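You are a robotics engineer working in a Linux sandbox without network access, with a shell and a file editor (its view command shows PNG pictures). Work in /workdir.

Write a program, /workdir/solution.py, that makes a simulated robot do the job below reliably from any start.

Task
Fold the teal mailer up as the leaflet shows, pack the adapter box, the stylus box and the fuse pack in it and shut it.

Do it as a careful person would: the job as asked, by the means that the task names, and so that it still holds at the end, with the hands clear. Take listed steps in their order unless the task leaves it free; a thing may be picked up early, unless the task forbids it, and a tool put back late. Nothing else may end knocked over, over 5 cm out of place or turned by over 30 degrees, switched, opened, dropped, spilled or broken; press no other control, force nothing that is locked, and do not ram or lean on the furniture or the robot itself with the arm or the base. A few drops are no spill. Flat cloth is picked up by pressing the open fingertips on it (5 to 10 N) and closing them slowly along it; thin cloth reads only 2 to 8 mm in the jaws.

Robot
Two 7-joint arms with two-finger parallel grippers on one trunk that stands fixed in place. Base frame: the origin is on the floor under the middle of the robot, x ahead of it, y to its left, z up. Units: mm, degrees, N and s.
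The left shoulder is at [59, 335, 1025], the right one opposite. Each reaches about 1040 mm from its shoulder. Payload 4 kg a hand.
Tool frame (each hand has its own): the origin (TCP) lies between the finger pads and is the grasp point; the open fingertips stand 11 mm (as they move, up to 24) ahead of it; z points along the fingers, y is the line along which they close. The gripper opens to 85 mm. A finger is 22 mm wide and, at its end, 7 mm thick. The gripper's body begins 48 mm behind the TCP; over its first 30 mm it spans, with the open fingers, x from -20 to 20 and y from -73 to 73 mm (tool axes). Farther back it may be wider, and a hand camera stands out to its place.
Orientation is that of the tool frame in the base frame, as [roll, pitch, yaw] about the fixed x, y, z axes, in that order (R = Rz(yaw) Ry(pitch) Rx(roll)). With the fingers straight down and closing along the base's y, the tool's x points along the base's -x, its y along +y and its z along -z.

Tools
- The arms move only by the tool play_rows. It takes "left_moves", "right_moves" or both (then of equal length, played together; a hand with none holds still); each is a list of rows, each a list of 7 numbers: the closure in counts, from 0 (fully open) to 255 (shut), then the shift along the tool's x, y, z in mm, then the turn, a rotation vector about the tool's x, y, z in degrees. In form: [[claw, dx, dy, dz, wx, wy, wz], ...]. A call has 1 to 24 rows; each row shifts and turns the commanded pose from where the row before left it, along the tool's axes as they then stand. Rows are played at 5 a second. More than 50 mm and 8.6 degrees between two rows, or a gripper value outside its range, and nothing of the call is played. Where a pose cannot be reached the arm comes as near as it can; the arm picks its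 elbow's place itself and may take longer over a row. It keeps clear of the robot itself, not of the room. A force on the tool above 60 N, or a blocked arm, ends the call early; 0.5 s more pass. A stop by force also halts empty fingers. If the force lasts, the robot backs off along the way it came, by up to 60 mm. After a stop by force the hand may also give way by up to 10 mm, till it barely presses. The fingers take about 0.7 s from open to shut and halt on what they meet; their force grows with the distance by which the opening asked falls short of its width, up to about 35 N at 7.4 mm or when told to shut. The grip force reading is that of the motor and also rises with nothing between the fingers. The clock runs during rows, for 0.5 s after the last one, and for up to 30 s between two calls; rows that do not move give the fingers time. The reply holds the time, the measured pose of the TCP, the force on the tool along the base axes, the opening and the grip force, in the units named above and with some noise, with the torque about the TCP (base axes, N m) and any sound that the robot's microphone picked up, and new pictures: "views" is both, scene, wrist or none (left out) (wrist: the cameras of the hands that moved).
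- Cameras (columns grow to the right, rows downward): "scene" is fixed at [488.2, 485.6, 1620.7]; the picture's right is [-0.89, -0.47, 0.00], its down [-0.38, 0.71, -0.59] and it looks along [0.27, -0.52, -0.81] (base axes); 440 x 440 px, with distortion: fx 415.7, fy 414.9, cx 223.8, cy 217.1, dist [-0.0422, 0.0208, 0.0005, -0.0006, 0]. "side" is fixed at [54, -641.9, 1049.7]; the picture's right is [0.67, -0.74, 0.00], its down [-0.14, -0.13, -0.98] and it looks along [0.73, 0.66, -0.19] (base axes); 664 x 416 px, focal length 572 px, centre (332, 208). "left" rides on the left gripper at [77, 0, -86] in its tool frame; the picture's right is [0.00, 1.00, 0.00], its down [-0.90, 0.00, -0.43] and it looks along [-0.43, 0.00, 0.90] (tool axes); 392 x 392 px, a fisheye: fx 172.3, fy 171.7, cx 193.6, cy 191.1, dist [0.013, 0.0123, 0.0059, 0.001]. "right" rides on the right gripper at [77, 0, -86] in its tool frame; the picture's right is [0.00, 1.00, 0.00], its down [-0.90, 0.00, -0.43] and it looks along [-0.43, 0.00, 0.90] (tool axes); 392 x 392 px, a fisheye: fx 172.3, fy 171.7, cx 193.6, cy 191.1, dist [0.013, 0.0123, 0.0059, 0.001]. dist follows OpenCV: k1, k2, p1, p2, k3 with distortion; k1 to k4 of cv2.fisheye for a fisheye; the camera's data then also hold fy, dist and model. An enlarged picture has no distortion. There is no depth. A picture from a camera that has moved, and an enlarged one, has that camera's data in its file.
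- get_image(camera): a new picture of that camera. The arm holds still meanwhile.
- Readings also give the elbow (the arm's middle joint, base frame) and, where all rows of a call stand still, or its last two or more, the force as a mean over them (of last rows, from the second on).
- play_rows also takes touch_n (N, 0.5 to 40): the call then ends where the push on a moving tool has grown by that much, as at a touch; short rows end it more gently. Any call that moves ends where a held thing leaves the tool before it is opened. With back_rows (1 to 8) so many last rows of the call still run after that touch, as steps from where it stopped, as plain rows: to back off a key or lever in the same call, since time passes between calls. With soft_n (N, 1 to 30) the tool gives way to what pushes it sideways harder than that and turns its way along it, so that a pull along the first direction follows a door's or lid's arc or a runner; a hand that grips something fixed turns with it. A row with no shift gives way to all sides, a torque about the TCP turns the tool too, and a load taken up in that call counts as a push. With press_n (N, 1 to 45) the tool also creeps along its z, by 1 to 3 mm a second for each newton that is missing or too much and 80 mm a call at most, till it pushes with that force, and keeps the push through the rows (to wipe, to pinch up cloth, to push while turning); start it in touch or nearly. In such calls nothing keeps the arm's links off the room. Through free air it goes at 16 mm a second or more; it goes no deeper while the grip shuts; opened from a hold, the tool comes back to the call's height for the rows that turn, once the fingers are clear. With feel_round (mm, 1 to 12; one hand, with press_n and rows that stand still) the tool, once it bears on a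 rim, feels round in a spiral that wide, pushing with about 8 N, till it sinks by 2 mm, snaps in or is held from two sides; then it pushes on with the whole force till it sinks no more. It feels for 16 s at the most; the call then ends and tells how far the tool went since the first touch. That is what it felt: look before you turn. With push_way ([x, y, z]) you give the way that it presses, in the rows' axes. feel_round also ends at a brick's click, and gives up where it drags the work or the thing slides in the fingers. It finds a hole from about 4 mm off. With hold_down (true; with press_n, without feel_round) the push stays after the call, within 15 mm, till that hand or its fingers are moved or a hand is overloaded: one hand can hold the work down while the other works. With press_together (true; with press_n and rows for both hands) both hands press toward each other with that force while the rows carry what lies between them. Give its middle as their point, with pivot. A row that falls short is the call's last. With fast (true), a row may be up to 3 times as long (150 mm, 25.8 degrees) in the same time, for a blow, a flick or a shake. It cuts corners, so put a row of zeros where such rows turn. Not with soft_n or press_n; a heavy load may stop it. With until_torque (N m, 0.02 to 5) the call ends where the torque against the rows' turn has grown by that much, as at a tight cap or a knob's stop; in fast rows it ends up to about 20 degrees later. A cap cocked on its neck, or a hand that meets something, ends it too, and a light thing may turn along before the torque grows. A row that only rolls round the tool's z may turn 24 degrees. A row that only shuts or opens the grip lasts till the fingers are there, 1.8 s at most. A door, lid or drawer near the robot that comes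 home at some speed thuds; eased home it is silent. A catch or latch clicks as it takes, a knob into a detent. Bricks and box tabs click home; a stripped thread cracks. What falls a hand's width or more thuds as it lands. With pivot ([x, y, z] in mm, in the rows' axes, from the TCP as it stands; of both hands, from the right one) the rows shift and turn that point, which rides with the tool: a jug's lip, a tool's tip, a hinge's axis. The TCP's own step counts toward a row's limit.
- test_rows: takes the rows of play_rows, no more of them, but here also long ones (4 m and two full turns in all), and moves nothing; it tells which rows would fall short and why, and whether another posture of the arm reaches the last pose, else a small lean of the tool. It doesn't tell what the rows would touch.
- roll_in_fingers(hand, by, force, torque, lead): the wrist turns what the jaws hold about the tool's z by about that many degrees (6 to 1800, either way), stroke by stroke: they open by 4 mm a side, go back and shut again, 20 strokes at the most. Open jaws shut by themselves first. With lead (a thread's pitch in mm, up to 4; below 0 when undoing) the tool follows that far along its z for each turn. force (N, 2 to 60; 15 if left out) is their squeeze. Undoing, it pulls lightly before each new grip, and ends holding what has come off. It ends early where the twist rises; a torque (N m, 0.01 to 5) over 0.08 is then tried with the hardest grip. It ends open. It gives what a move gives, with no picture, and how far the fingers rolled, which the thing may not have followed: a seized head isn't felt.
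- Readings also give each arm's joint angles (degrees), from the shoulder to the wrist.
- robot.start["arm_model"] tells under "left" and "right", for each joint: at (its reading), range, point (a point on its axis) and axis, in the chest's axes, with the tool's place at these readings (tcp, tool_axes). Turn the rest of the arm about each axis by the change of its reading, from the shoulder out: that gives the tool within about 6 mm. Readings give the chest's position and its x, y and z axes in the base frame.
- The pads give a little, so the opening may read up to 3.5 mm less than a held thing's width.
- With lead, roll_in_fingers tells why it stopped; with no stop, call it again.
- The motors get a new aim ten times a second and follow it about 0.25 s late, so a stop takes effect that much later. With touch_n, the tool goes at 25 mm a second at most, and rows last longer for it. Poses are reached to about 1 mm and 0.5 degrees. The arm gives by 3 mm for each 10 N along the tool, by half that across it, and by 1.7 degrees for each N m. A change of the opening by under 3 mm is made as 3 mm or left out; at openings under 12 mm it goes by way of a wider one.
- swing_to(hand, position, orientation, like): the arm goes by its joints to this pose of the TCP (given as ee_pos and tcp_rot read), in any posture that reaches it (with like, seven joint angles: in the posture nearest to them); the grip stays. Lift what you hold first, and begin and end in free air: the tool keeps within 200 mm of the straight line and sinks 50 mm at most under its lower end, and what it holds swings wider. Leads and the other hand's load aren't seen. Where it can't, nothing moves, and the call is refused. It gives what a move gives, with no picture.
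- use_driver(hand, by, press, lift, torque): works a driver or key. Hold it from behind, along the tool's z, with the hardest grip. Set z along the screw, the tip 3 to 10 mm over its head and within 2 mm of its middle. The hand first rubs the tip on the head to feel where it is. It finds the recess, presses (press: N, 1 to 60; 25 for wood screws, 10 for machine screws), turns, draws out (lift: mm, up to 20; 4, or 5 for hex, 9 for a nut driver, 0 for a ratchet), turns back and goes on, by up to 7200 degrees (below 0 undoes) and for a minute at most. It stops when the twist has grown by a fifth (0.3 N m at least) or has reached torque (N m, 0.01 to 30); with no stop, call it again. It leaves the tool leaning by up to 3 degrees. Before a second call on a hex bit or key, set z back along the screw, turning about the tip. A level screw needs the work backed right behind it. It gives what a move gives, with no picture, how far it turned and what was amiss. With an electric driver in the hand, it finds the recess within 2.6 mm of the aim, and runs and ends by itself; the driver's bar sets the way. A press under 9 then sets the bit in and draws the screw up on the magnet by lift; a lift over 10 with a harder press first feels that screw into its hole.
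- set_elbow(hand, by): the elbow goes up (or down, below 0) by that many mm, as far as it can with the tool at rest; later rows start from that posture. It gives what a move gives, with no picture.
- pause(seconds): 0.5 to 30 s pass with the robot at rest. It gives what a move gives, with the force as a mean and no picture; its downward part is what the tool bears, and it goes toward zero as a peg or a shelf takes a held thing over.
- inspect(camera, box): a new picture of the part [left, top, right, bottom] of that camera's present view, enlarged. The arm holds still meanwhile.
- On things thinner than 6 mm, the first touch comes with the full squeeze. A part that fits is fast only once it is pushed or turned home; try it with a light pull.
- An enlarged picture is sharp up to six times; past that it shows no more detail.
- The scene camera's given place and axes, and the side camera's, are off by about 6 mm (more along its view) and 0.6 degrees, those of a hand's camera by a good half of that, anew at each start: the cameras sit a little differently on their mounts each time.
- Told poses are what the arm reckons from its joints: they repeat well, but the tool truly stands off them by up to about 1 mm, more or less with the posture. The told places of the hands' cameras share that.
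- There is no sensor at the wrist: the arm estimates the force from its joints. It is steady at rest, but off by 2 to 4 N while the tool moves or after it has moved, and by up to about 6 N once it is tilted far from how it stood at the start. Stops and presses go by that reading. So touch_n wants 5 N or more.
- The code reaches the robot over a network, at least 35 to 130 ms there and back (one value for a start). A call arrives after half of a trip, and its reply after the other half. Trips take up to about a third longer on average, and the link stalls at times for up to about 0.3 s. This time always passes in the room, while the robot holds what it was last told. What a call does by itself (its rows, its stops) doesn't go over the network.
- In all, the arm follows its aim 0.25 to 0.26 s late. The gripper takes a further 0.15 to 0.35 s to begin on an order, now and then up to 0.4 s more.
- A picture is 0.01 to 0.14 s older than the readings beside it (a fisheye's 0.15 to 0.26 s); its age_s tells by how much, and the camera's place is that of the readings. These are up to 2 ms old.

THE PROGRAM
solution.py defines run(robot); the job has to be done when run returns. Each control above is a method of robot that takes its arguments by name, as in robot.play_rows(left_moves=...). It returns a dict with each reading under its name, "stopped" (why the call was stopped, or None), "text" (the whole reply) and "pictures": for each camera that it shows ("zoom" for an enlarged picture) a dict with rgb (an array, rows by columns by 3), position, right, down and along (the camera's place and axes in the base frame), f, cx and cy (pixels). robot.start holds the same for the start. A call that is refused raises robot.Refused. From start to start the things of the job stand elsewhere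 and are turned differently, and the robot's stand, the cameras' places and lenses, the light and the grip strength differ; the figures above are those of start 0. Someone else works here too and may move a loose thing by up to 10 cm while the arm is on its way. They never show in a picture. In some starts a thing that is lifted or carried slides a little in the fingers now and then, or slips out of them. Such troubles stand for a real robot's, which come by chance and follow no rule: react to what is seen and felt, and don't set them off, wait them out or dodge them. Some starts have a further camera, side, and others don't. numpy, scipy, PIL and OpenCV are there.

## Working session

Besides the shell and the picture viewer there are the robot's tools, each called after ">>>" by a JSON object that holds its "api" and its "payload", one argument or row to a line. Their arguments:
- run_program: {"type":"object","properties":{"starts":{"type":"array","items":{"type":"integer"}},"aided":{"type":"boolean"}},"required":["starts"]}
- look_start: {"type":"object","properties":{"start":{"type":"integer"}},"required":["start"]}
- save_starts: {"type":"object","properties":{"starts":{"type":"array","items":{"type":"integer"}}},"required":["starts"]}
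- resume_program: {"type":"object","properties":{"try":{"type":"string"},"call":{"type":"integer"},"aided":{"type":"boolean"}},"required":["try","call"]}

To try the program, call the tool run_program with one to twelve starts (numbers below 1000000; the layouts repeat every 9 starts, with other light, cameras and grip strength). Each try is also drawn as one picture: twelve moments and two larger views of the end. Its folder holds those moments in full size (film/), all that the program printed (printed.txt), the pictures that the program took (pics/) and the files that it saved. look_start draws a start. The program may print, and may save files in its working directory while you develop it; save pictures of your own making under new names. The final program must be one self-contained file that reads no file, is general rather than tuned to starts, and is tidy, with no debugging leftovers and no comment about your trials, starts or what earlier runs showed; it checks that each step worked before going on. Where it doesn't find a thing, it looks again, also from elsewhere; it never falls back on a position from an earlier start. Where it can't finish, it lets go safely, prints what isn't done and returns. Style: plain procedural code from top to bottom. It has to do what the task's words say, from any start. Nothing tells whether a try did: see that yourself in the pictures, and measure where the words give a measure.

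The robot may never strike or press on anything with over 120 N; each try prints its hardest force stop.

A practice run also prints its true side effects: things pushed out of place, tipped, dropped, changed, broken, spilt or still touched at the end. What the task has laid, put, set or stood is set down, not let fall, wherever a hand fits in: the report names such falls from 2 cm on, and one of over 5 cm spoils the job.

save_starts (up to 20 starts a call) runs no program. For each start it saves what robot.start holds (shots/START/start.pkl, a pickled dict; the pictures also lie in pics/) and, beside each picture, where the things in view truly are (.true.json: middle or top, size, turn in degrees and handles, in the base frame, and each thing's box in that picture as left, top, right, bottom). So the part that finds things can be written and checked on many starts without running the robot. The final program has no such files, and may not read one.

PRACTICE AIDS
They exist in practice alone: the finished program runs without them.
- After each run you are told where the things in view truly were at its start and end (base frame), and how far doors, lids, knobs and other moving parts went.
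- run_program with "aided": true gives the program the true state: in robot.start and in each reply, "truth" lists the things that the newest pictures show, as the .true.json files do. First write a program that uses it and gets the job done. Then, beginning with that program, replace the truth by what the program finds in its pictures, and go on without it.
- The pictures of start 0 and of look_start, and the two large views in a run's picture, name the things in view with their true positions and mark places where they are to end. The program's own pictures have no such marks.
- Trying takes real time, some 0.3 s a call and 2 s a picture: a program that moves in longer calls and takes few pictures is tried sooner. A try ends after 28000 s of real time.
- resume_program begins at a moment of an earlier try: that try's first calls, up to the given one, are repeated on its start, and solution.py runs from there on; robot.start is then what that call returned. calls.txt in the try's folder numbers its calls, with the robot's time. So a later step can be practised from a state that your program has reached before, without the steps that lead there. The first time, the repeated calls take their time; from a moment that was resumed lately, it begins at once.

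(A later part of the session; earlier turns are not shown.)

```bash
cd /workdir; cat f/b_see.py
```

```text
# ---------------------------------------------------------------- the blank: hinged panels of 3 mm card

def rectangle(u0, u1, v0, v1):
    return [(u0, v0), (u1, v0), (u1, v1), (u0, v1)]


def blank_panels():
    """name: (parent, point on the hinge, axis that it folds about, convex outline), for the flat blank."""
    tuck = [(214, 77), (250, 77), (258, 75.4), (264.8, 70.8), (269.4, 64), (271, 56)]
    panels = {
        'bottom': (None, None, None, rectangle(-51.5, 51.5, -93.5, 93.5)),
        'front wall': ('bottom', (-51.5, 0), V, rectangle(-114.5, -51.5, -90, 90)),
        'back wall': ('bottom', (51.5, 0), -V, rectangle(51.5, 114.5, -90, 90)),
        'lid': ('back wall', (114.5, 0), -V, rectangle(114.5, 214, -82, 82)),
        'tuck flap': ('lid', (214, 0), -V, tuck + [(u, -v) for u, v in tuck[::-1]])}
    ear = [(55.5, 90), (55.5, 133), (59, 137.3), (96, 137.3), (111.4, 111), (112.3, 90)]
    wing = [(118, 82), (120, 94), (128, 108.5), (141, 122), (159, 135.8), (188.4, 135.8), (207.4, 82)]
    for s in SIDES:
        side = HAND[s] + ' '
        for name, parent, hinge, outline in (
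                ('lid wing', 'lid', 82, wing),
                ('back ear', 'back wall', 90, ear),
                ('front ear', 'front wall', 90, [(-u, v) for u, v in ear]),
                ('outer wall', 'bottom', 93.5, rectangle(-52.7, 52.7, 93.5, 156.5)),
                ('wall top', side + 'outer wall', 156.5, rectangle(-48.7, 48.7, 156.5, 163.5)),
                ('inner wall', side + 'wall top', 163.5, [(-48.7, 163.5), (48.7, 163.5), (45.7, 224), (-45.7, 224)])):
            panels[side + name] = parent, (0, s * hinge), s * U, [(u, s * v) for u, v in outline]
    return panels


PANELS = blank_panels()
HINGES = list(PANELS)[1:]


def blank_shapes():
    """Each panel as a solid (its planes' normals and limits, and which of them are teal, as cut edges are brown), and
    points along the borders of all faces with their panels and directions."""
    flat = [np.array(panel[3], np.float32) for panel in PANELS.values()]
    solids, samples = [], []
    for k, outline in enumerate(flat):
        planes = [[0, 0, 1, 3, True], [0, 0, -1, 0, True]]
        for first, second in zip(outline, np.roll(outline, -1, axis=0)):
            along = unit(second - first)
            out = np.array([along[1], -along[0]])
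            out *= np.sign(out @ (first - outline.mean(0)))
            beyond = tuple(first + 0.4 * (second - first) + 0.5 * out)
            planes.append([*out, 0, out @ first, any(cv2.pointPolygonTest(other, beyond, False) > 0 for other in flat)])
            count = max(1, round(np.linalg.norm(second - first) / 7))
            samples += [[k, *first + (second - first) * (n + 0.5) / count, face, *along, 0]
                        for n in range(count) for face in (0, 3)]
        planes = np.array(planes, float)
        solids.append((planes[:, :3], planes[:, 3], planes[:, 4] > 0))
    samples = np.array(samples)
    return solids, samples[:, 0].astype(int), samples[:, 1:4], samples[:, 4:]


SOLIDS, EDGE_PANEL, EDGE_POINT, EDGE_WAY = blank_shapes()


def placements(origin, yaw, angles):
    """Rotations and shifts that take each panel from the flat blank to where it is."""
    placed = {'bottom': (turn(UP, yaw), np.asarray(origin, float))}
    for name in HINGES:
        parent, hinge, axis, _ = PANELS[name]
        (rotation, shift), step, pivot = placed[parent], turn(axis, angles[name]), np.array([*hinge, 1.5])
        placed[name] = rotation @ step, shift + rotation @ (pivot - step @ pivot)
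    return np.array([rotation for rotation, _ in placed.values()]), np.array([shift for _, shift in placed.values()])


def placed_now():
    return placements(S.origin, S.yaw, S.angle)


def edge_points(placed, chosen):
    panels = EDGE_PANEL[chosen]
    return np.einsum('nij,nj->ni', placed[0][panels], EDGE_POINT[chosen]) + placed[1][panels]


def edges_of(hinges):
    """Which edge points move with these hinges."""
    moving = set(hinges)
    for name in HINGES:
        if PANELS[name][0] in moving:
            moving.add(name)
    return np.array([name in moving for name in PANELS])[EDGE_PANEL]


def place_point(name, point):
    """Where a point of the flat blank now lies in the mailer's frame."""
    rotations, shifts = placements([0, 0, 0], 0, S.angle)
    k = list(PANELS).index(name)
    return rotations[k] @ point + shifts[k]


def outlines(placed):
    return [np.c_[panel[3], np.full(len(panel[3]), 1.5)] @ rotation.T + shift
            for panel, rotation, shift in zip(PANELS.values(), *placed)]


def corners():
    return np.vstack(outlines(placed_now()))


def cast(placed, eye, rays):
    """For each ray, the panel that it meets first (-1 for none) and whether it meets teal there."""
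    depth, panel, teal = np.full(len(rays), np.inf), np.full(len(rays), -1), np.zeros(len(rays), bool)
    for k, (normals, limits, coloured) in enumerate(SOLIDS):
        normals = normals @ placed[0][k].T
        slope = normals @ rays.T
        reach = (limits - normals @ (eye - placed[1][k]))[:, None] / (slope + 1e-12)
        entry = np.where(slope < 0, reach, 0)
        near = entry.max(0)
        hit = near < np.minimum(depth, np.where(slope < 0, np.inf, reach).min(0))
        depth[hit], panel[hit], teal[hit] = near[hit], k, coloured[entry[:, hit].argmax(0)]
    return panel, teal


# ---------------------------------------------------------------- cameras

MOUNT_DOUBT = [2.5, 2.5, 3.5, 0.2, 0.2, 0.2, 1]     # a camera's shift and tilt on its mount; pixels that teal bleeds by
STRAY_DOUBT = [0.7, 0.7, 0.7, 0.08, 0.08, 0.08, 0]  # the same for the arm's error in one posture


def camera_axes(picture):
    return np.column_stack([picture[key] for key in ('right', 'down', 'along')])


def viewpoint(picture):
    """Place and axes of a hand's camera, corrected by what is known of how it sits on its mount."""
    mount, tool = S.mount[picture['side']] + picture.get('stray', 0), picture['tool']
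    tilt = Rotation.from_rotvec(tool @ mount[3:6], degrees=True).as_matrix()
    return picture['position'] + tool @ mount[:3], tilt @ camera_axes(picture)


def project(picture, points):
    eye, axes = viewpoint(picture)
    x, y, z = np.moveaxis((points - eye) @ axes, -1, 0)
    if picture.get('model') == 'fisheye':
        radius = np.hypot(x, y) + 1e-9
        angle = np.arctan2(radius, z)
        scale = angle * np.polyval([*picture['dist'][::-1], 1], angle ** 2) / radius
    else:
        scale = 1 / np.maximum(z, 1e-3)
    return np.stack([picture['cx'] + picture['f'] * x * scale,
                     picture['cy'] + picture.get('fy', picture['f']) * y * scale], -1) - 0.5


def sample(image, pixels):
    """The image's values at an array of pixels; zero outside it."""
    return cv2.remap(image, pixels.astype(np.float32), None, cv2.INTER_LINEAR)


def arm_spheres(s):
    """Centre and radius of spheres that cover a hand and its forearm; the first eight cover the fingers."""
    position, axes, _ = measured(s)
    half = gap_of(s) / 2
    parts = [(0, y * side, z, radius) for side in SIDES
             for y, z, radius in ((half + 5, 6, 18), (half + 8, -12, 21), (half + 22, -32, 25), (52, -58, 30))]
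    parts += [(0, 0, -65, 42), (80, 0, -100, 30), (-40, 0, -102, 30), (45, 0, -152, 56)]
    parts += [(0, 0, z, 54) for z in range(-105, -HAND_LENGTH, -40)]
    forearm = np.linspace(position - HAND_LENGTH * axes[:, 2], S.reading[HAND[s] + '_elbow'], 8)
    return [(position + axes @ part[:3], part[3]) for part in parts] + [(point, 58) for point in forearm]


def fill(picture, shapes):
    """The pixels covered by convex shapes, each given by its corners."""
    mask = np.zeros(picture['rgb'].shape[:2], np.uint8)
    pixels = np.round(16 * np.clip(project(picture, np.vstack(shapes)), -2000, 2000)).astype(np.int32)
    for shape in np.split(pixels, np.cumsum([len(shape) for shape in shapes])[:-1]):
        cv2.fillConvexPoly(mask, cv2.convexHull(shape), 1, shift=4)
    return mask > 0


def prepare(picture, s):
    """Add to a picture how teal each pixel is, and which pixels are clear of the hands."""
    picture = dict(picture, side=s, tool=measured(s)[1])
    ball = np.array([turn(UP, azimuth) @ turn(V, rise) @ U for azimuth in range(0, 360, 30) for rise in range(-75, 76, 30)])
    balls = [centre + radius * ball for centre, radius in arm_spheres(s)[:8] + arm_spheres(-s)]
    hands = fill(picture, [points for points in balls if ((points - picture['position']) @ picture['along']).min() > 5])
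    smooth = cv2.GaussianBlur(picture['rgb'].astype(np.float32), (0, 0), 0.7)
    red, green, blue = np.moveaxis(smooth, -1, 0)
    return dict(picture, clear=np.pad(~hands[4:-4, 4:-4], 4).astype(np.float32), smooth=smooth,
                teal=(green + blue) / 2 - red, hue=ramp((np.minimum(green, blue) - red) / (green + 12), 0, 0.45))


def lens_of(s):
    """The hand camera's data for where the hand is now."""
    start = S.robot.start
    lens = dict(start['pictures'][HAND[s]], side=s, tool=measured(s)[1])
    change = lens['tool'] @ Rotation.from_euler('xyz', start[HAND[s] + '_tcp_rot'], degrees=True).as_matrix().T
    lens['position'] = measured(s)[0] + change @ (lens['position'] - np.array(start[HAND[s] + '_ee_pos']))
    lens.update({key: change @ lens[key] for key in ('right', 'down', 'along')})
    return lens


def take_picture(s, points=None, margin=6):
    """A picture from a hand's camera: the whole view, or the enlarged part round these points."""
    if points is None:
        return prepare(call('get_image', camera=HAND[s])['pictures'][HAND[s]], s)
    lens = lens_of(s)
    size = len(lens['rgb'])
    pixels = project(lens, points)
    middle, half = (pixels.min(0) + pixels.max(0)) / 2, min(np.ptp(pixels, axis=0).max() / 2 + margin, size / 3)
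    middle = np.clip(middle, half, size - half)
    box = np.r_[middle - half, middle + half].round().astype(int).tolist()
    return prepare(call('inspect', camera=HAND[s], box=box)['pictures']['zoom'], s)


def in_view(picture, points):
    """Which points lie inside the picture and clear of the hands."""
    return sample(picture['clear'], project(picture, points)[None])[0] > 0.9


# ---------------------------------------------------------------- fitting the mailer to pictures

def expected_edges(picture, placed, chosen):
    """Those of the chosen edge points where teal should end in the picture: their numbers, places and directions, and a
    step of one pixel from each toward the side that is not teal."""
    eye, _ = viewpoint(picture)
    numbers = np.arange(len(EDGE_PANEL))[chosen]
    numbers = numbers[in_view(picture, edge_points(placed, numbers))]
    points, panels = edge_points(placed, numbers), EDGE_PANEL[numbers]
    ways = np.einsum('nij,nj->ni', placed[0][panels], EDGE_WAY[numbers])
    across = np.cross(ways, points - eye)
    distance, length = np.linalg.norm(points - eye, axis=1), np.linalg.norm(across, axis=1) + 1e-9
    step = across * (distance / length / picture['f'])[:, None]
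    panel, teal = (found.reshape(4, -1) for found in
                   cast(placed, eye, np.vstack([points + pixels * step - eye for pixels in (-2, -0.1, 0.1, 1.6)])))
    forward, backward = teal[0] & teal[1] & ~teal[2] & ~teal[3], ~teal[0] & ~teal[1] & teal[2] & teal[3]
    keep = (forward | backward) & (panel[1:3] == panels).any(0) & (length > 0.3 * distance)
    return numbers[keep], points[keep], ways[keep], (step * np.where(forward, 1, -1)[:, None])[keep]


def find_edges(picture, points, steps, reach):
    """Look along each step, about `reach` mm either way, for where teal ends: how many steps off, and how plainly."""
    if not len(points):
        return np.zeros(0), np.zeros(0)
    size = np.linalg.norm(steps, axis=1)[:, None]
    width = np.maximum(reach / size, 1.5)
    count = int(min(2 * np.median(width), 30)) + 3
    offsets = np.arange(-count, count + 1)
    pixels = project(picture, points[:, None] + offsets[:, None] * steps[:, None])
    teal, hue = sample(picture['teal'], pixels), sample(picture['hue'], pixels)
    slope = teal[:, :-2] - teal[:, 2:]
    before, peak, after = slope[:, :-2], slope[:, 1:-1], slope[:, 2:]
    plain = np.clip(1.5 * (hue[:, :-4] - np.minimum(hue[:, 3:-1], hue[:, 4:])), 0, 1) * (peak >= np.maximum(before, after))
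    exact = offsets[2:-2] + np.clip((after - before) / (2 * (2 * peak - before - after) + 1e-6), -0.5, 0.5)
    plain = plain * np.exp(-0.5 * (exact / width) ** 2)
    best = np.arange(len(points)), plain.argmax(1)
    return exact[best], plain[best]


def agreement(pictures, placed, chosen, reach):
    """How plainly each of the expected edge points is seen."""
    found = []
    for picture in pictures:
        _, points, _, steps = expected_edges(picture, placed, chosen)
        found.append(find_edges(picture, points, steps, reach)[1])
    return np.concatenate(found)


def known(pictures):
    return np.r_[S.origin, S.yaw, [S.angle[name] for name in HINGES], S.mount[1], S.mount[-1],
                 np.ravel([picture.get('stray', np.zeros(7)) for picture in pictures])]


def set_known(pictures, values):
    S.origin, S.yaw, S.angle = values[:3].copy(), values[3], dict(zip(HINGES, values[4:]))
    S.mount[1], S.mount[-1], *strays = values[4 + len(HINGES):].reshape(-1, 7).copy()
    for picture, stray in zip(pictures, strays):
        picture['stray'] = stray


def fit(pictures, reaches, shift, hinges=(), calibrate=False, chosen=slice(None)):
    """Adjust the mailer's place (off by about `shift` mm) and the angles in `hinges` ({name: how far off}) until the
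    expected edges fall on those seen.  Calibrating also adjusts the table's height and the cameras."""
    doubt = np.r_[shift, shift, 10 * calibrate, shift / 3, [dict(hinges).get(name, 0) for name in HINGES],
                  calibrate * np.r_[MOUNT_DOUBT * 2, STRAY_DOUBT * len(pictures)]]
    guess, values, free = known(pictures), known(pictures), np.flatnonzero(doubt)

    def misfit(numbers, seen):
        values[free] = numbers
        set_known(pictures, values)
        placed, errors = placed_now(), []
        for picture, edges, pixels, normals, weights in seen:
            off = ((project(picture, edge_points(placed, edges)) - pixels) * normals).sum(1) + S.mount[picture['side']][6]
            errors.append(weights * np.sign(off) * np.sqrt(np.log1p((off / tolerance) ** 2)) * tolerance)
        return np.concatenate([*errors, (values - guess)[free] / doubt[free]])

    for reach in reaches:
        seen, tolerance = [], 0.35 * reach
        for picture in pictures:
            edges, points, ways, steps = expected_edges(picture, placed_now(), chosen)
            offsets, plain = find_edges(picture, points, steps, reach)
            points = points + offsets[:, None] * steps
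            pixels = project(picture, points)
            normals = (project(picture, points + ways) - pixels) @ [[0, 1], [-1, 0]]
            normals *= np.sign(((project(picture, points + steps) - pixels) * normals).sum(1))[:, None]
            seen.append((picture, edges, pixels, normals / np.linalg.norm(normals, axis=1)[:, None], 0.6 * np.sqrt(plain)))
        misfit(least_squares(misfit, values[free], args=(seen,), max_nfev=5, x_scale='jac').x, seen)


def search_place(pictures, reach, swing):
    """Try places up to `reach` mm and `swing` degrees away for the one with teal inside the outline and none outside."""
    for spacing in (12, 4):
        probes = []
        for picture in pictures:
            _, points, _, steps = (part[::2] for part in expected_edges(picture, placed_now(), slice(None)))
            steps = 0.7 * spacing * steps / np.linalg.norm(steps, axis=1)[:, None]
            probes.append((picture, np.vstack([points - steps, points + steps]) - S.origin))
        line = np.arange(-reach, reach + 1, spacing)
        places = S.origin + np.array([(x, y, 0) for x in line for y in line])
        turns = np.arange(-swing, swing + 0.1, spacing / 3)
        scores = np.zeros((len(turns), len(places)))
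        for score, angle in zip(scores, turns):
            for picture, points in probes:
                inside, outside = np.hsplit(sample(picture['hue'], project(picture, places[:, None] + points @ turn(UP, angle).T)), 2)
                score += (inside * (1.3 - outside)).sum(1)
        best = np.unravel_index(scores.argmax(), scores.shape)
        S.origin, S.yaw, reach, swing = places[best[1]], S.yaw + turns[best[0]], 16, 4


def likeness(pictures, angles, chosen=slice(None)):
    """How well the mailer at these angles explains the pictures: by the teal that it covers and by its edges."""
    placed = placements(S.origin, S.yaw, angles)
    covered = sum(((picture['hue'] - 0.5) * picture['clear'])[fill(picture, outlines(placed))].sum() for picture in pictures)
    return covered / 12 + (agreement(pictures, placed, chosen, 3) - 0.4).sum()


def sweep_hinges(pictures, ranges):
    """Try hinges through {name: (from, to)}, parents first, and leave each where it explains the pictures best."""
    for name in [name for name in HINGES if name in ranges] * min(2, len(ranges)):
        chosen, now = edges_of([name]), S.angle[name]
        _, hinge, axis, _ = PANELS[name]
        lever = np.abs((EDGE_POINT[chosen] - [*hinge, 0]) @ np.cross(axis, UP)).max()
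        S.angle[name] = max([now, *np.arange(*ranges[name], 300 / lever)],
                            key=lambda angle: likeness(pictures, {**S.angle, name: angle}, chosen) - abs(angle - now) / 30)


def share_seen(pictures, chosen=slice(None), least=25):
    """The share of the expected edge points that are seen; not a number where fewer than `least` are in view."""
    plain = agreement(pictures, placed_now(), chosen, 1.5)
    return np.mean(plain > 0.4) if len(plain) >= least else np.nan


def track(pictures, expected):
    """Follow the mailer from where it was last seen, after a step that should have set hinges to {name: angle}.
    Tells whether the pictures bear the result out."""
    def refine(turned, favour=0):
        fit(pictures, (5, 3, 2), 3, {name: 4 if name in turned else 1.5 for name in HINGES if name not in S.locked})
        return likeness(pictures, S.angle) + favour, known(pictures)

    fit(pictures, (8, 4), 3, chosen=~edges_of(expected))
    before = known(pictures)
    sweep_hinges(pictures, {name: (min(S.angle[name], angle) - 12, min(max(S.angle[name], angle) + 12, 94))
                            for name, angle in expected.items()})
    results = [refine(expected)]
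    if expected:
        set_known(pictures, before)
        S.angle.update(expected)
        results.append(refine(expected, favour=20))
    set_known(pictures, max(results, key=lambda result: result[0])[1])
    amiss = [name for k, name in enumerate(HINGES, 1)
             if name not in S.locked and share_seen(pictures, EDGE_PANEL == k, 8) < 0.3]
    if 0 < len(amiss) < 6:
        sweep_hinges(pictures, dict.fromkeys(amiss, (-20, 94)))
        refine(amiss)
    return share_seen(pictures)


# ---------------------------------------------------------------- the table and the items

def balanced(picture):
    """Red, green and blue of a picture, scaled so that the pale table top is about 1 in each."""
    colours = picture['smooth'].reshape(-1, 3)
    pale = colours.min(1) - np.ptp(colours, axis=1)
    table = np.median(colours[pale >= np.percentile(pale, 85)], axis=0)
    return np.moveaxis(picture['smooth'] / table, -1, 0)


def table_colour(picture):
    colours = balanced(picture)
    return ramp(colours.min(0) / (colours.max(0) + 0.01), 0.6, 0.85) * ramp(colours.min(0), 0.3, 0.5)


def item_colour(picture, name):
    """How much each pixel has the orange of the stylus box, the yellow of the fuse pack or the adapter box's blue."""
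    red, green, blue = balanced(picture) + 0.03
    if name == 'stylus box':
        return ramp((red - green) / red, 0.3, 0.42) * ramp((green - blue) / green, 0.15, 0.4)
    if name == 'fuse pack':
        return ramp((green - blue) / green, 0.2, 0.5) * ramp((green - red) / red, -0.3, -0.2)
    return ramp((blue - green) / blue, 0.1, 0.3)


def grid(xs, ys, height):
    return np.stack(np.broadcast_arrays(np.asarray(xs)[:, None], ys, height), -1)


def find_table_edge(pictures):
    """The line between the robot and the mailer across which the table's colour begins."""
    best, colours = (0, None, None), [table_colour(picture) for picture in pictures]
    for yaw in np.arange(-15, 15.1, 0.5):
        points = S.origin + grid(np.arange(-320, -20), np.arange(-330, 331, 10), 0) @ turn(UP, yaw).T
        top = [sample(colour, project(picture, points)) for picture, colour in zip(pictures, colours)]
        rise = sum(np.mean(seen[4:] - seen[:-4], axis=1) for seen in top) / len(pictures)
        best = max(best, (rise.max(), points[rise.argmax() + 2, 33], yaw), key=lambda entry: entry[0])
    _, S.edge, S.edge_yaw = best
    return best[0] > 0.12


def is_bare(picture, shape, own):
    """Whether a rectangle (centre, size, yaw) shows plain table top, apart from the item whose outline is `own`."""
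    centre, (length, width), yaw = shape
    points = centre + grid(np.linspace(-0.5, 0.5, 24) * length, np.linspace(-0.5, 0.5, 24) * width, 0) @ turn(UP, yaw).T
    others = (np.abs((points - own[0]) @ turn(UP, own[2]))[..., :2] > np.add(own[1], 30) / 2).any(-1)
    return sample(table_colour(picture), project(picture, points))[others].min() > 0.4


def likely_places(pictures, name):
    """Up to three places on the table where a patch of an item's colour stands out, the plainest first."""
    points = grid(S.edge[0] + np.arange(0, 520, 4), np.arange(-560, 561, 4), S.origin[2])
    colour = sum(sample(item_colour(picture, name) * picture['clear'], project(picture, points + ITEM_HEIGHT * UP))
                 for picture in pictures)
    patch = cv2.GaussianBlur(colour, (0, 0), 3) - 1.5 * cv2.GaussianBlur(colour, (0, 0), 9)
    peaks = (patch == cv2.dilate(patch, np.ones((15, 15)))) & (patch > 0.01)
    return points[peaks][np.argsort(-patch[peaks])][:3]


def fit_item(picture, name, centre, reach, yaws):
    """Near `centre`, find the place and yaw at which an item's top face best matches the picture, by the contrast along
    its four sides and its printed stripe.  Gives the mean contrast, the place and the yaw."""
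    length, width = ITEMS[name]
    along = np.linspace(-0.42, 0.42, 8)
    lines = [(np.c_[along * length, np.full(8, side * width)], (0, way))
             for side, way in ((0.5, 1), (-0.5, 1), (0.27, 1), (0.38, -1))]
    lines += [(np.c_[np.full(8, side * length), along * width], (1, 0)) for side in (0.5, -0.5)]
    pixel = np.linalg.norm(centre - picture['position']) / picture['f']
    for spacing in (3, 1.2, 0.4):
        apart = max(pixel, 0.7 * spacing)
        probes = np.array([[points + sign * apart * np.array(way) for points, way in lines] for sign in (-1, 1)])
        probes = np.c_[probes.reshape(-1, 2), np.full(96, ITEM_HEIGHT)]
        steps = np.arange(-reach, reach + 0.1, spacing)
        places = centre + grid(steps, steps, 0).reshape(-1, 3)
        scores = []
        for yaw in yaws:
            colours = sample(picture['smooth'], project(picture, places[:, None] + probes @ turn(UP, yaw).T))
            first, second = np.moveaxis(colours.reshape(-1, 2, 6, 2, 4, 3).mean(4), 1, 0)
            contrast = np.abs(first - second).max(-1)
            contrast[:, 2:4] = np.maximum(first - second, 0).max(-1)[:, 2:4]
            scores.append(np.log1p(contrast / (0.05 * np.maximum(first, second).max(-1) + 3)).mean((1, 2)))
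        turned, placed = np.unravel_index(np.argmax(scores), np.shape(scores))
        centre, yaw, reach = places[placed], yaws[turned], spacing
        yaws = yaw + spacing * np.linspace(-1.5, 1.5, 9)
    return np.max(scores), centre, yaw


def colour_share(picture, name, centre, yaw):
    """How much of an item's coloured part shows its colour."""
    length, width = ITEMS[name]
    across = np.linspace(0.3, 0.35, 3) if name == 'adapter box' else np.linspace(-0.42, 0.2, 8)
    points = centre + grid(np.linspace(-0.42, 0.42, 12) * length, across * width, ITEM_HEIGHT) @ turn(UP, yaw).T
    return sample(item_colour(picture, name), project(picture, points)).mean()


# ---------------------------------------------------------------- looking

FIRST_LOOK = (610, 0, 740)      # the middle of the space that is searched for the blank
VIEWS = ((-40, 190, 0, 22), (-10, 190, -140, 5), (40, 320, 0, 35))      # other places to look from, for view_pose()


def look_from(view):
    for s in sorted(free_hands(), key=lambda s: -s * S.origin[1]):
        rise(s)
        swing(s, [view_pose(s, *view)])


def watch_all():
    for s in free_hands():
        watch(s)


def calibrate():
    """Fit the flat blank and the cameras' mounts to several views.  Tells whether the pictures bear the result out."""
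    pictures = []
    for view in VIEWS[:2]:
        look_from(view)
        pictures += [take_picture(s, corners()) for s in SIDES]
    watch_all()
    pictures += [take_picture(s, corners()) for s in SIDES]
    fit(pictures, (10, 5, 3, 2), 50, calibrate=True)
    for picture in pictures[-2:]:       # most later pictures are taken in this posture
        S.mount[picture['side']] += picture.pop('stray')
    return share_seen(pictures[-2:]) > 0.7


def survey():
    """Find the blank, learn how the cameras sit, and find the table's edge and the items."""
    for view in (None, *VIEWS):
        S.origin, S.yaw, S.angle = np.array(FIRST_LOOK, float), 0, dict.fromkeys(HINGES, 0)
        S.mount = {s: np.zeros(7) for s in SIDES}
        if view:
            look_from(view)
        search_place([take_picture(s) for s in SIDES], 240, 44)
        if calibrate() and find_table_edge([take_picture(s) for s in SIDES]):
            return find_items(ITEMS)
    raise Unfinished('find the blank and the edge of the table')


def set_table_height(height):
    """Take the table's height as the fingers feel it, and keep the cameras in agreement with that."""
    for s in SIDES:
        S.mount[s][:3] += (height - S.origin[2]) * UP @ watch_pose(s)[1]
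    S.origin = np.r_[S.origin[:2], height]


def see_mailer(sides, expected):
    """Bring the mailer's place and folds up to date, searching round about if it is not where it was.  `expected` holds
    the angles that the last step should have left.  Tells whether the mailer is seen."""
    before, results = known([]), [(0.45, None)]
    for searching in (False, True):
        set_known([], before)
        if searching:
            search_place([take_picture(s) for s in sides], 120, 32)
        region = np.vstack([corners(), *outlines(placements(S.origin, S.yaw, {**S.angle, **expected}))])
        results.append((track([take_picture(s, region) for s in sides], expected), known([])))
        if results[-1][0] > 0.7:
            break
    best = max(results, key=lambda result: result[0])[1]
    set_known([], before if best is None else best)
    return best is not None


def glance(sides=None):
    """Look at the mailer within a step, with the hands that are watching.  Gives how far its corners have moved."""
    before, sides = outlines(placed_now())[0], sides or sorted(S.watching)
    if sides and not see_mailer(sides, {}):
        raise Blocked('the mailer is not to be seen')
    return np.linalg.norm(outlines(placed_now())[0] - before, axis=1).max()


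def look(expected):
    """Look at the mailer after a step, from elsewhere too if need be."""
    watch_all()
    for view in (None, *VIEWS):
        if view:
            release()
            look_from(view)
        if see_mailer(free_hands(), expected):
            return watch_all()
    raise Unfinished('find the mailer again')


def standing(point):
    """The point on the table, or on the mailer's bottom, under the given one."""
    u, v, _ = to_mailer(point)
    return to_base([u, v, 3 if abs(u) < 50 and abs(v) < 90 else 0])


def see_item(s, name, place, sure):
    """Look closely at a place for an item, and note where it lies if it is there.  Glare can hide an item's colour, so
    its outline is enough from a contrast of `sure` on."""
    picture = take_picture(s, place + grid((-70, 70), (-70, 70), ITEM_HEIGHT).reshape(-1, 3))
    contrast, centre, yaw = fit_item(picture, name, standing(place), 30, np.arange(0, 360, 6))
    found = contrast > (1.15 if colour_share(picture, name, centre, yaw) > 0.3 else sure)
    if found:
        S.item[name] = centre, yaw
    return found


def item_is_at(name, place, sure):
    nearest = sorted(free_hands(), key=lambda s: np.linalg.norm(measured(s)[0] - place))
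    return any(see_item(s, name, place, sure) for s in nearest)


def find_items(names):
    """Look for items where they were last seen, then wherever their colours show, then from other viewpoints."""
    missing = list(names)
    for view in (None, *VIEWS):
        if view:
            look_from(view)
        missing = [name for name in missing if not (name in S.item and item_is_at(name, S.item[name][0], 1.35))]
        pictures = [take_picture(s) for s in free_hands() if missing]
        missing = [name for name in missing
                   if not any(item_is_at(name, place, np.inf) for place in likely_places(pictures, name))]
        if not missing:
            return watch_all()
    raise Unfinished(f'find the {missing[0]}')
```

```bash
cd /workdir; cat f/dev.py f/build.py f/dry.py f/lg.py
```

```text
# ================================================================ development only
import pickle, zlib, base64, builtins, time, sys, copy
RESUME = None
STOP_AFTER = None
D = SimpleNamespace(n=0, truth={}, pics=[], checks={}, done=[], t0=time.time(), skip=[])
def log(*a): builtins.print(*a, file=open('log.txt', 'a'))
def print(*a):
    log('PRINT', *a); builtins.print(*a)
def I(x): return ','.join(str(int(round(float(k)))) for k in x)
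def note(r):
    for t in r.get('truth') or []: D.truth[t['name'].replace('teal mailer ', '')] = t
def short(n): return ''.join(w[0] for w in n.split()) if ' ' in n else n
def tangles(): return {n: t['now'] for n, t in D.truth.items() if 'now' in t}
_call = call
def call(control, **a):
    f = sys._getframe(1); names = []
    while f and len(names) < 2:
        if f.f_code.co_name not in ('play', 'move', 'swing', 'enter', '<lambda>', 'dwell', 'take_picture', '<listcomp>', 'repeat', 'fold'): names.append(f'{f.f_code.co_name}:{f.f_lineno}')
        f = f.f_back
    before = tangles(); D.n += 1
    try: r = _call(control, **a)
    except S.robot.Refused as e:
        log(f'#{D.n} REFUSED', control, names, e); raise
    note(r)
    t = f"#{D.n} {S.reading['clock']:.0f}s {control[:5]} {names[0]}"
    for s in SIDES:
        if HAND[s] + '_moves' in a or a.get('hand') == HAND[s]:
            p = measured(s)[0]; q = np.abs(S.reading[HAND[s] + '_joint angles']); room = min((np.array([175, 126, 175, 145, 175, 117, 175]) - q).min(), q[3])
            t += f" {HAND[s][0]} {I(to_mailer(p))} F {I(force(s) @ turn(UP, S.yaw))} w{gap_of(s):.0f}" + (f" TIGHT {I(S.reading[HAND[s] + '_joint angles'])}" if room < 6 else '')
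    if r['stopped']: t += ' STOP ' + r['stopped'][11:75]
    for k in r:
        if 'reach' in k or k == 'heard': t += f' <{k}={r[k]}>'
    if control == 'swing_to' and np.abs(np.array(a['like']) - S.reading[a['hand'] + '_joint angles']).max() > 15: t += f" WANTED {I(a['like'])} GOT {I(S.reading[a['hand'] + '_joint angles'])}"
    t += ' | ' + ' '.join(f'{short(n)}={v:.0f}' for n, v in tangles().items() if abs(v - before.get(n, 0)) > 2)
    log(t); return r
_take = take_picture
def take_picture(s, *a, **k):
    p = _take(s, *a, **k)
    f = sys._getframe(1); names = []
    while f:
        if f.f_code.co_name[0] != '<' and f.f_code.co_name != 'g': names.append(f.f_code.co_name)
        f = f.f_back
    q = {k: v for k, v in p.items() if k not in ('smooth', 'teal', 'hue', 'clear')}; q['rgb'] = cv2.imencode('.png', p['rgb'])[1]
    D.pics.append(dict(picture=q, call=D.n, stack=names[:8], truth=copy.deepcopy(D.truth), fresh=[t['name'] for t in S.reading.get('truth') or []], state=state(True), hinges=getattr(D, 'hinges', ()),
                       reading={k: v for k, v in S.reading.items() if k not in ('pictures', 'truth', 'text', 'arm_model')}))
    return p
def state(light=False): return copy.deepcopy({k: v for k, v in vars(S).items() if k not in ('robot', 'reading')})
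def true_pose():
    m = D.truth['teal mailer']; return np.array(m['centre'][:2]), wrap(m['yaw'] + 90, 180)
def true_item(name):
    t = D.truth[name]; return np.array(t['centre'], float) - [0, 0, 8], t['yaw']
def compare(tag):
    if 'teal mailer' not in D.truth: return
    c, y = true_pose(); T = tangles()
    log(f'   {tag} at {S.origin.round(1)} {S.yaw:.1f} err {(S.origin[:2] - c).round(1)} {S.yaw - y:.1f} tilt {D.truth["teal mailer"].get("tilt")} |', ' '.join(f'{short(n)}={v:.0f}' + (f'({S.angle[n]:.0f})' if abs(S.angle[n] - v) > 2 else '') for n, v in T.items() if abs(v) > 2 or abs(S.angle[n]) > 3))
_track = track
def track(pictures, expected):
    t = time.process_time(); q = _track(pictures, expected); log(f'   track {q:.2f} pic {len(D.pics) - 1} cpu {time.process_time() - t:.1f}'); return q
_see = see_mailer
def see_mailer(sides, expected):
    D.hinges = expected; r = _see(sides, expected); compare('look' if r else 'LOST'); D.hinges = (); return r
_cal = calibrate
def calibrate():
    r = _cal(); compare(f'calibrate {r}'); return r
_edge = find_table_edge
def find_table_edge(pictures):
    r = _edge(pictures); log('   edge', r, S.edge, S.edge_yaw); return r
_height = set_table_height
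def set_table_height(z):
    log(f'   table {S.origin[2]:.1f} -> {z:.1f}'); _height(z)
_fit_item = fit_item
def fit_item(picture, name, centre, reach, yaws):
    r = _fit_item(picture, name, centre, reach, yaws); t = ''
    if name in D.truth:
        c, y = true_item(name); t = f'err {(r[1] - c).round(1)} {wrap(r[2] - y, 180):.1f} tilt {D.truth[name].get("tilt")}'
    log(f'   item {name} pic {len(D.pics) - 1} at {I(to_mailer(r[1]))} {wrap(r[2] - S.yaw, 180):.0f} score {r[0]:.2f} col {colour_share(picture, name, r[1], r[2]):.2f}', t); return r
class Halt(BaseException): pass
def checkpointed(f, label):
    def g(*a, **k):
        name = label(*a); top = not getattr(D, 'depth', 0)
        if top and name in D.skip: D.skip.remove(name); D.done.append(name); return
        if top:
            log(f'=== {name} (call {D.n})'); D.checks[D.n] = (state(), list(D.done), D.truth.copy(), dict(S.reading, pictures=None, truth=None))
        D.depth = getattr(D, 'depth', 0) + 1
        try: f(*a, **k)
        finally: D.depth -= 1
        if top:
            D.done.append(name)
            if STOP_AFTER and STOP_AFTER in name: raise Halt
    return g
repeat = checkpointed(repeat, lambda *a: a[0]); survey = checkpointed(survey, lambda: 'survey')
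_begin = begin
def begin(robot):
    _begin(robot); note(robot.start); S.origin, S.yaw = np.array([600., 0, 740]), 0.
    if RESUME:
        start, D.n, (st, D.skip, truth, reading) = pickle.loads(zlib.decompress(base64.b64decode(RESUME)))
        S.robot = Again(robot, start); vars(S).update(st); S.reading = reading; D.truth = truth
class Again:
    def __init__(s, r, start): s.r = r; s.start = start
    def __getattr__(s, k): return getattr(s.r, k)
_run = run
def run(robot):
    try: _run(robot)
    except Halt: pass
    finally:
        open('dev.pkl', 'wb').write(pickle.dumps(dict(start=S.robot.start, pics=D.pics, checks=D.checks)))
        compare('end'); builtins.print('calls', D.n, 'clock', S.reading['clock'], 'real', round(time.time() - D.t0), 'last', D.done[-1:])
#!/usr/bin/env python3
# build.py [final] [vision] [stop=NAME] [RUNDIR:call] [extra.py]
import sys,pickle,zlib,base64,glob
F='/workdir/f/'
src=''.join(open(F+n).read() for n in ('a_core.py','b_see.py','c_steps.py'))
if 'final' not in sys.argv:
    dev=open(F+'dev.py').read()
    for a in sys.argv[1:]:
        if a=='vision': dev=dev.replace('STUB = True','STUB = False')
        elif a.startswith('stop='): dev=dev.replace('STOP_AFTER = None','STOP_AFTER = '+repr(a[5:]))
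        elif a.endswith('.py'): dev+=open(a).read()
        elif ':' in a:
            t,c=a.split(':'); d=pickle.load(open(glob.glob(f'/workdir/runs/{t}*')[0]+'/dev.pkl','rb'))
            dev=dev.replace('RESUME = None','RESUME = '+repr(base64.b64encode(zlib.compress(pickle.dumps((d['start'],int(c),d['checks'][int(c)]))))))
    src+=dev
open('/workdir/solution.py','w').write(src); print(len(src),'bytes',src.count('\n'),'lines')
# kinematic dry run: python3 dry.py layout [y x]
import sys,pickle,numpy as np,builtins,time,json,glob
F='/workdir/f/'
exec(''.join(open(F+n).read() for n in ('a_core.py','b_see.py','c_steps.py')))
k=int(sys.argv[1]); st=pickle.load(open(f'/workdir/shots/{k}/start.pkl','rb'))
T={}
for f in glob.glob(f'/workdir/shots/{k}/pics/*.true.json')+glob.glob(f'/workdir/shots/{k+9}/pics/*.true.json'):
    for t in json.load(open(f))['things']: T[t['name']]=t
LIM=np.array([175,126,175,145,175,117,175])
def where():
    f=sys._getframe(2); n=[]
    while f and len(n)<2:
        if f.f_code.co_name not in ('play','move','swing','enter','<lambda>','call','repeat','fold'): n.append(f'{f.f_code.co_name}:{f.f_lineno}')
        f=f.f_back
    return n
class Fake:
    Refused=ZeroDivisionError; start=st; n=0; swings=0; rows=0
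    def __init__(s): s.q={h:np.array(st[HAND[h]+'_joint angles'],float) for h in SIDES}; s.w={h:85 for h in SIDES}; s.p={h:(np.array(st[HAND[h]+'_ee_pos']),Rotation.from_euler('xyz',st[HAND[h]+'_tcp_rot'],degrees=True).as_matrix()) for h in SIDES}
    def reply(s):
        s.n+=1; r={'stopped':None,'clock':0}
        for h in s.p: n=HAND[h]; r.update({n+'_ee_pos':s.p[h][0],n+'_tcp_rot':Rotation.from_matrix(s.p[h][1]).as_euler('xyz',degrees=True),n+'_ft_force':[0,0,10],n+'_grip_width':max(3,s.w[h]+7.5 if s.w[h]<80 else 85),n+'_joint angles':s.q[h]})
        return r
    def pause(s,**k): return s.reply()
    def swing_to(s,hand,position,orientation,like):
        h=1 if hand=='left' else -1; s.swings+=1
        s.q[h]=np.array(like); s.p[h]=(np.array(position),Rotation.from_euler('xyz',orientation,degrees=True).as_matrix()); return s.reply()
    def play_rows(s,**k):
        for h in SIDES:
            worst=(99,)
            for r in k.get(HAND[h]+'_moves',[]):
                assert np.linalg.norm(r[1:4])<=50 and np.linalg.norm(r[4:])<=8.6; s.rows+=1
                p,R=s.p[h]; s.p[h]=(p+R@np.array(r[1:4]),R@Rotation.from_rotvec(np.radians(r[4:7])).as_matrix()); s.w[h]=85-r[0]/3
                s.q[h],e=follow(h,s.q[h],s.p[h],3); worst=min(worst,(min((LIM-np.abs(s.q[h])).min(),s.q[h][3])-e*1e3,np.round(s.q[h]).astype(int).tolist()))
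            if worst[0]<10: print('  tight',where(),HAND[h],round(worst[0]),worst[1])
        return s.reply()
def survey():
    m=T['teal mailer']; S.origin=np.array([*m['centre'][:2],740.]); S.yaw=wrap(m['yaw']+90,180); S.angle={n:0. for n in PANELS}
    for view in VIEWS: look_from(view)
    watch_all()
    S.item={n:(np.array(T[n]['centre'])-[0,0,8.],T[n]['yaw']) for n in ITEMS}; S.edge=np.array([530. if k==0 else 479.5,0,740]); S.edge_yaw=0
def set_table_height(z): pass
def see_mailer(sides,h): S.angle.update(h); S.heard.append('click'); return True
_push=push_square
def push_square():
    _push(); e=square_way()[2]; S.origin=np.array([S.edge[0]+e-55.4,S.origin[1]+1.5*S.yaw,740]); S.yaw=0.
    if len(sys.argv)>2: S.origin[1]=float(sys.argv[2]); S.origin[0]=float(sys.argv[3]); S.edge[0]=S.origin[0]-96
    print('squared',S.origin)
def see_item(*a): return True
def is_bare(p,shape,own): return shape[0][1]<310
def take_picture(*a): pass
if len(sys.argv)>4:
    exec(open(F+'c_steps.py').read().split('def fold_box')[1].split('# ------')[0].join(['def fold_box','']).replace('-1 if S.origin[1] >= 0 else 1',sys.argv[4]))
    def make_room(z): pass
    def pack(n): pass
_rel=relocate
def relocate(name,spot,yaw,via=()): print('relocate',name,S.item[name][0],'->',spot.round()); _rel(name,spot,yaw,via)
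_pick=pick_up
def pick_up(s,name,az,lean,w,d): print('  pick',name,round(wrap(az)),lean,w); return _pick(s,name,az,lean,w,d)
robot=Fake(); t=time.time(); run(robot); print('layout',k,'calls',robot.n,'swings',robot.swings,'rows',robot.rows,round(time.time()-t))
#!/usr/bin/env python3
# lg.py RUN : one line per step with the number of tries and anything odd
import sys,re,glob
for f in sorted(glob.glob(f'/workdir/runs/{sys.argv[1]}*/log.txt')):
    L=open(f).read().split('\n'); out=[]; name=None; steps=[]
    for l in L:
        if l.startswith('==='): name=re.sub(r' \(call.*','',l[4:]); steps.append([name,[]])
        elif steps: steps[-1][1].append(l)
    for name,ls in steps:
        n=sum(1 for i,l in enumerate(ls) if re.search(r'swing (fold_\w+|roll_side|lift_side|lift_lid|flatten_wing|lower_lid|press_lid|put_in|relocate)\b',l))
        sq=sum(1 for l in ls if 'swing push_square' in l)//2
        odd=[l for l in ls if 'LOST' in l or 'PRINT' in l or 'REFUSED' in l or 'TIGHT' in l or 'reach' in l or ('STOP' in l and 'held thing' not in l)]
        re_look=sum(1 for l in ls if l.startswith('   track') and not float(l.split()[1])>0.7)
        if n+sq>1 or odd or re_look: out.append(f"{name.replace('the ','')} x{n+sq}"+(f' relook{re_look}' if re_look else '')+(f' odd{len(odd)}' if odd else ''))
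    print(f.split('/')[-2],'; '.join(out))
```

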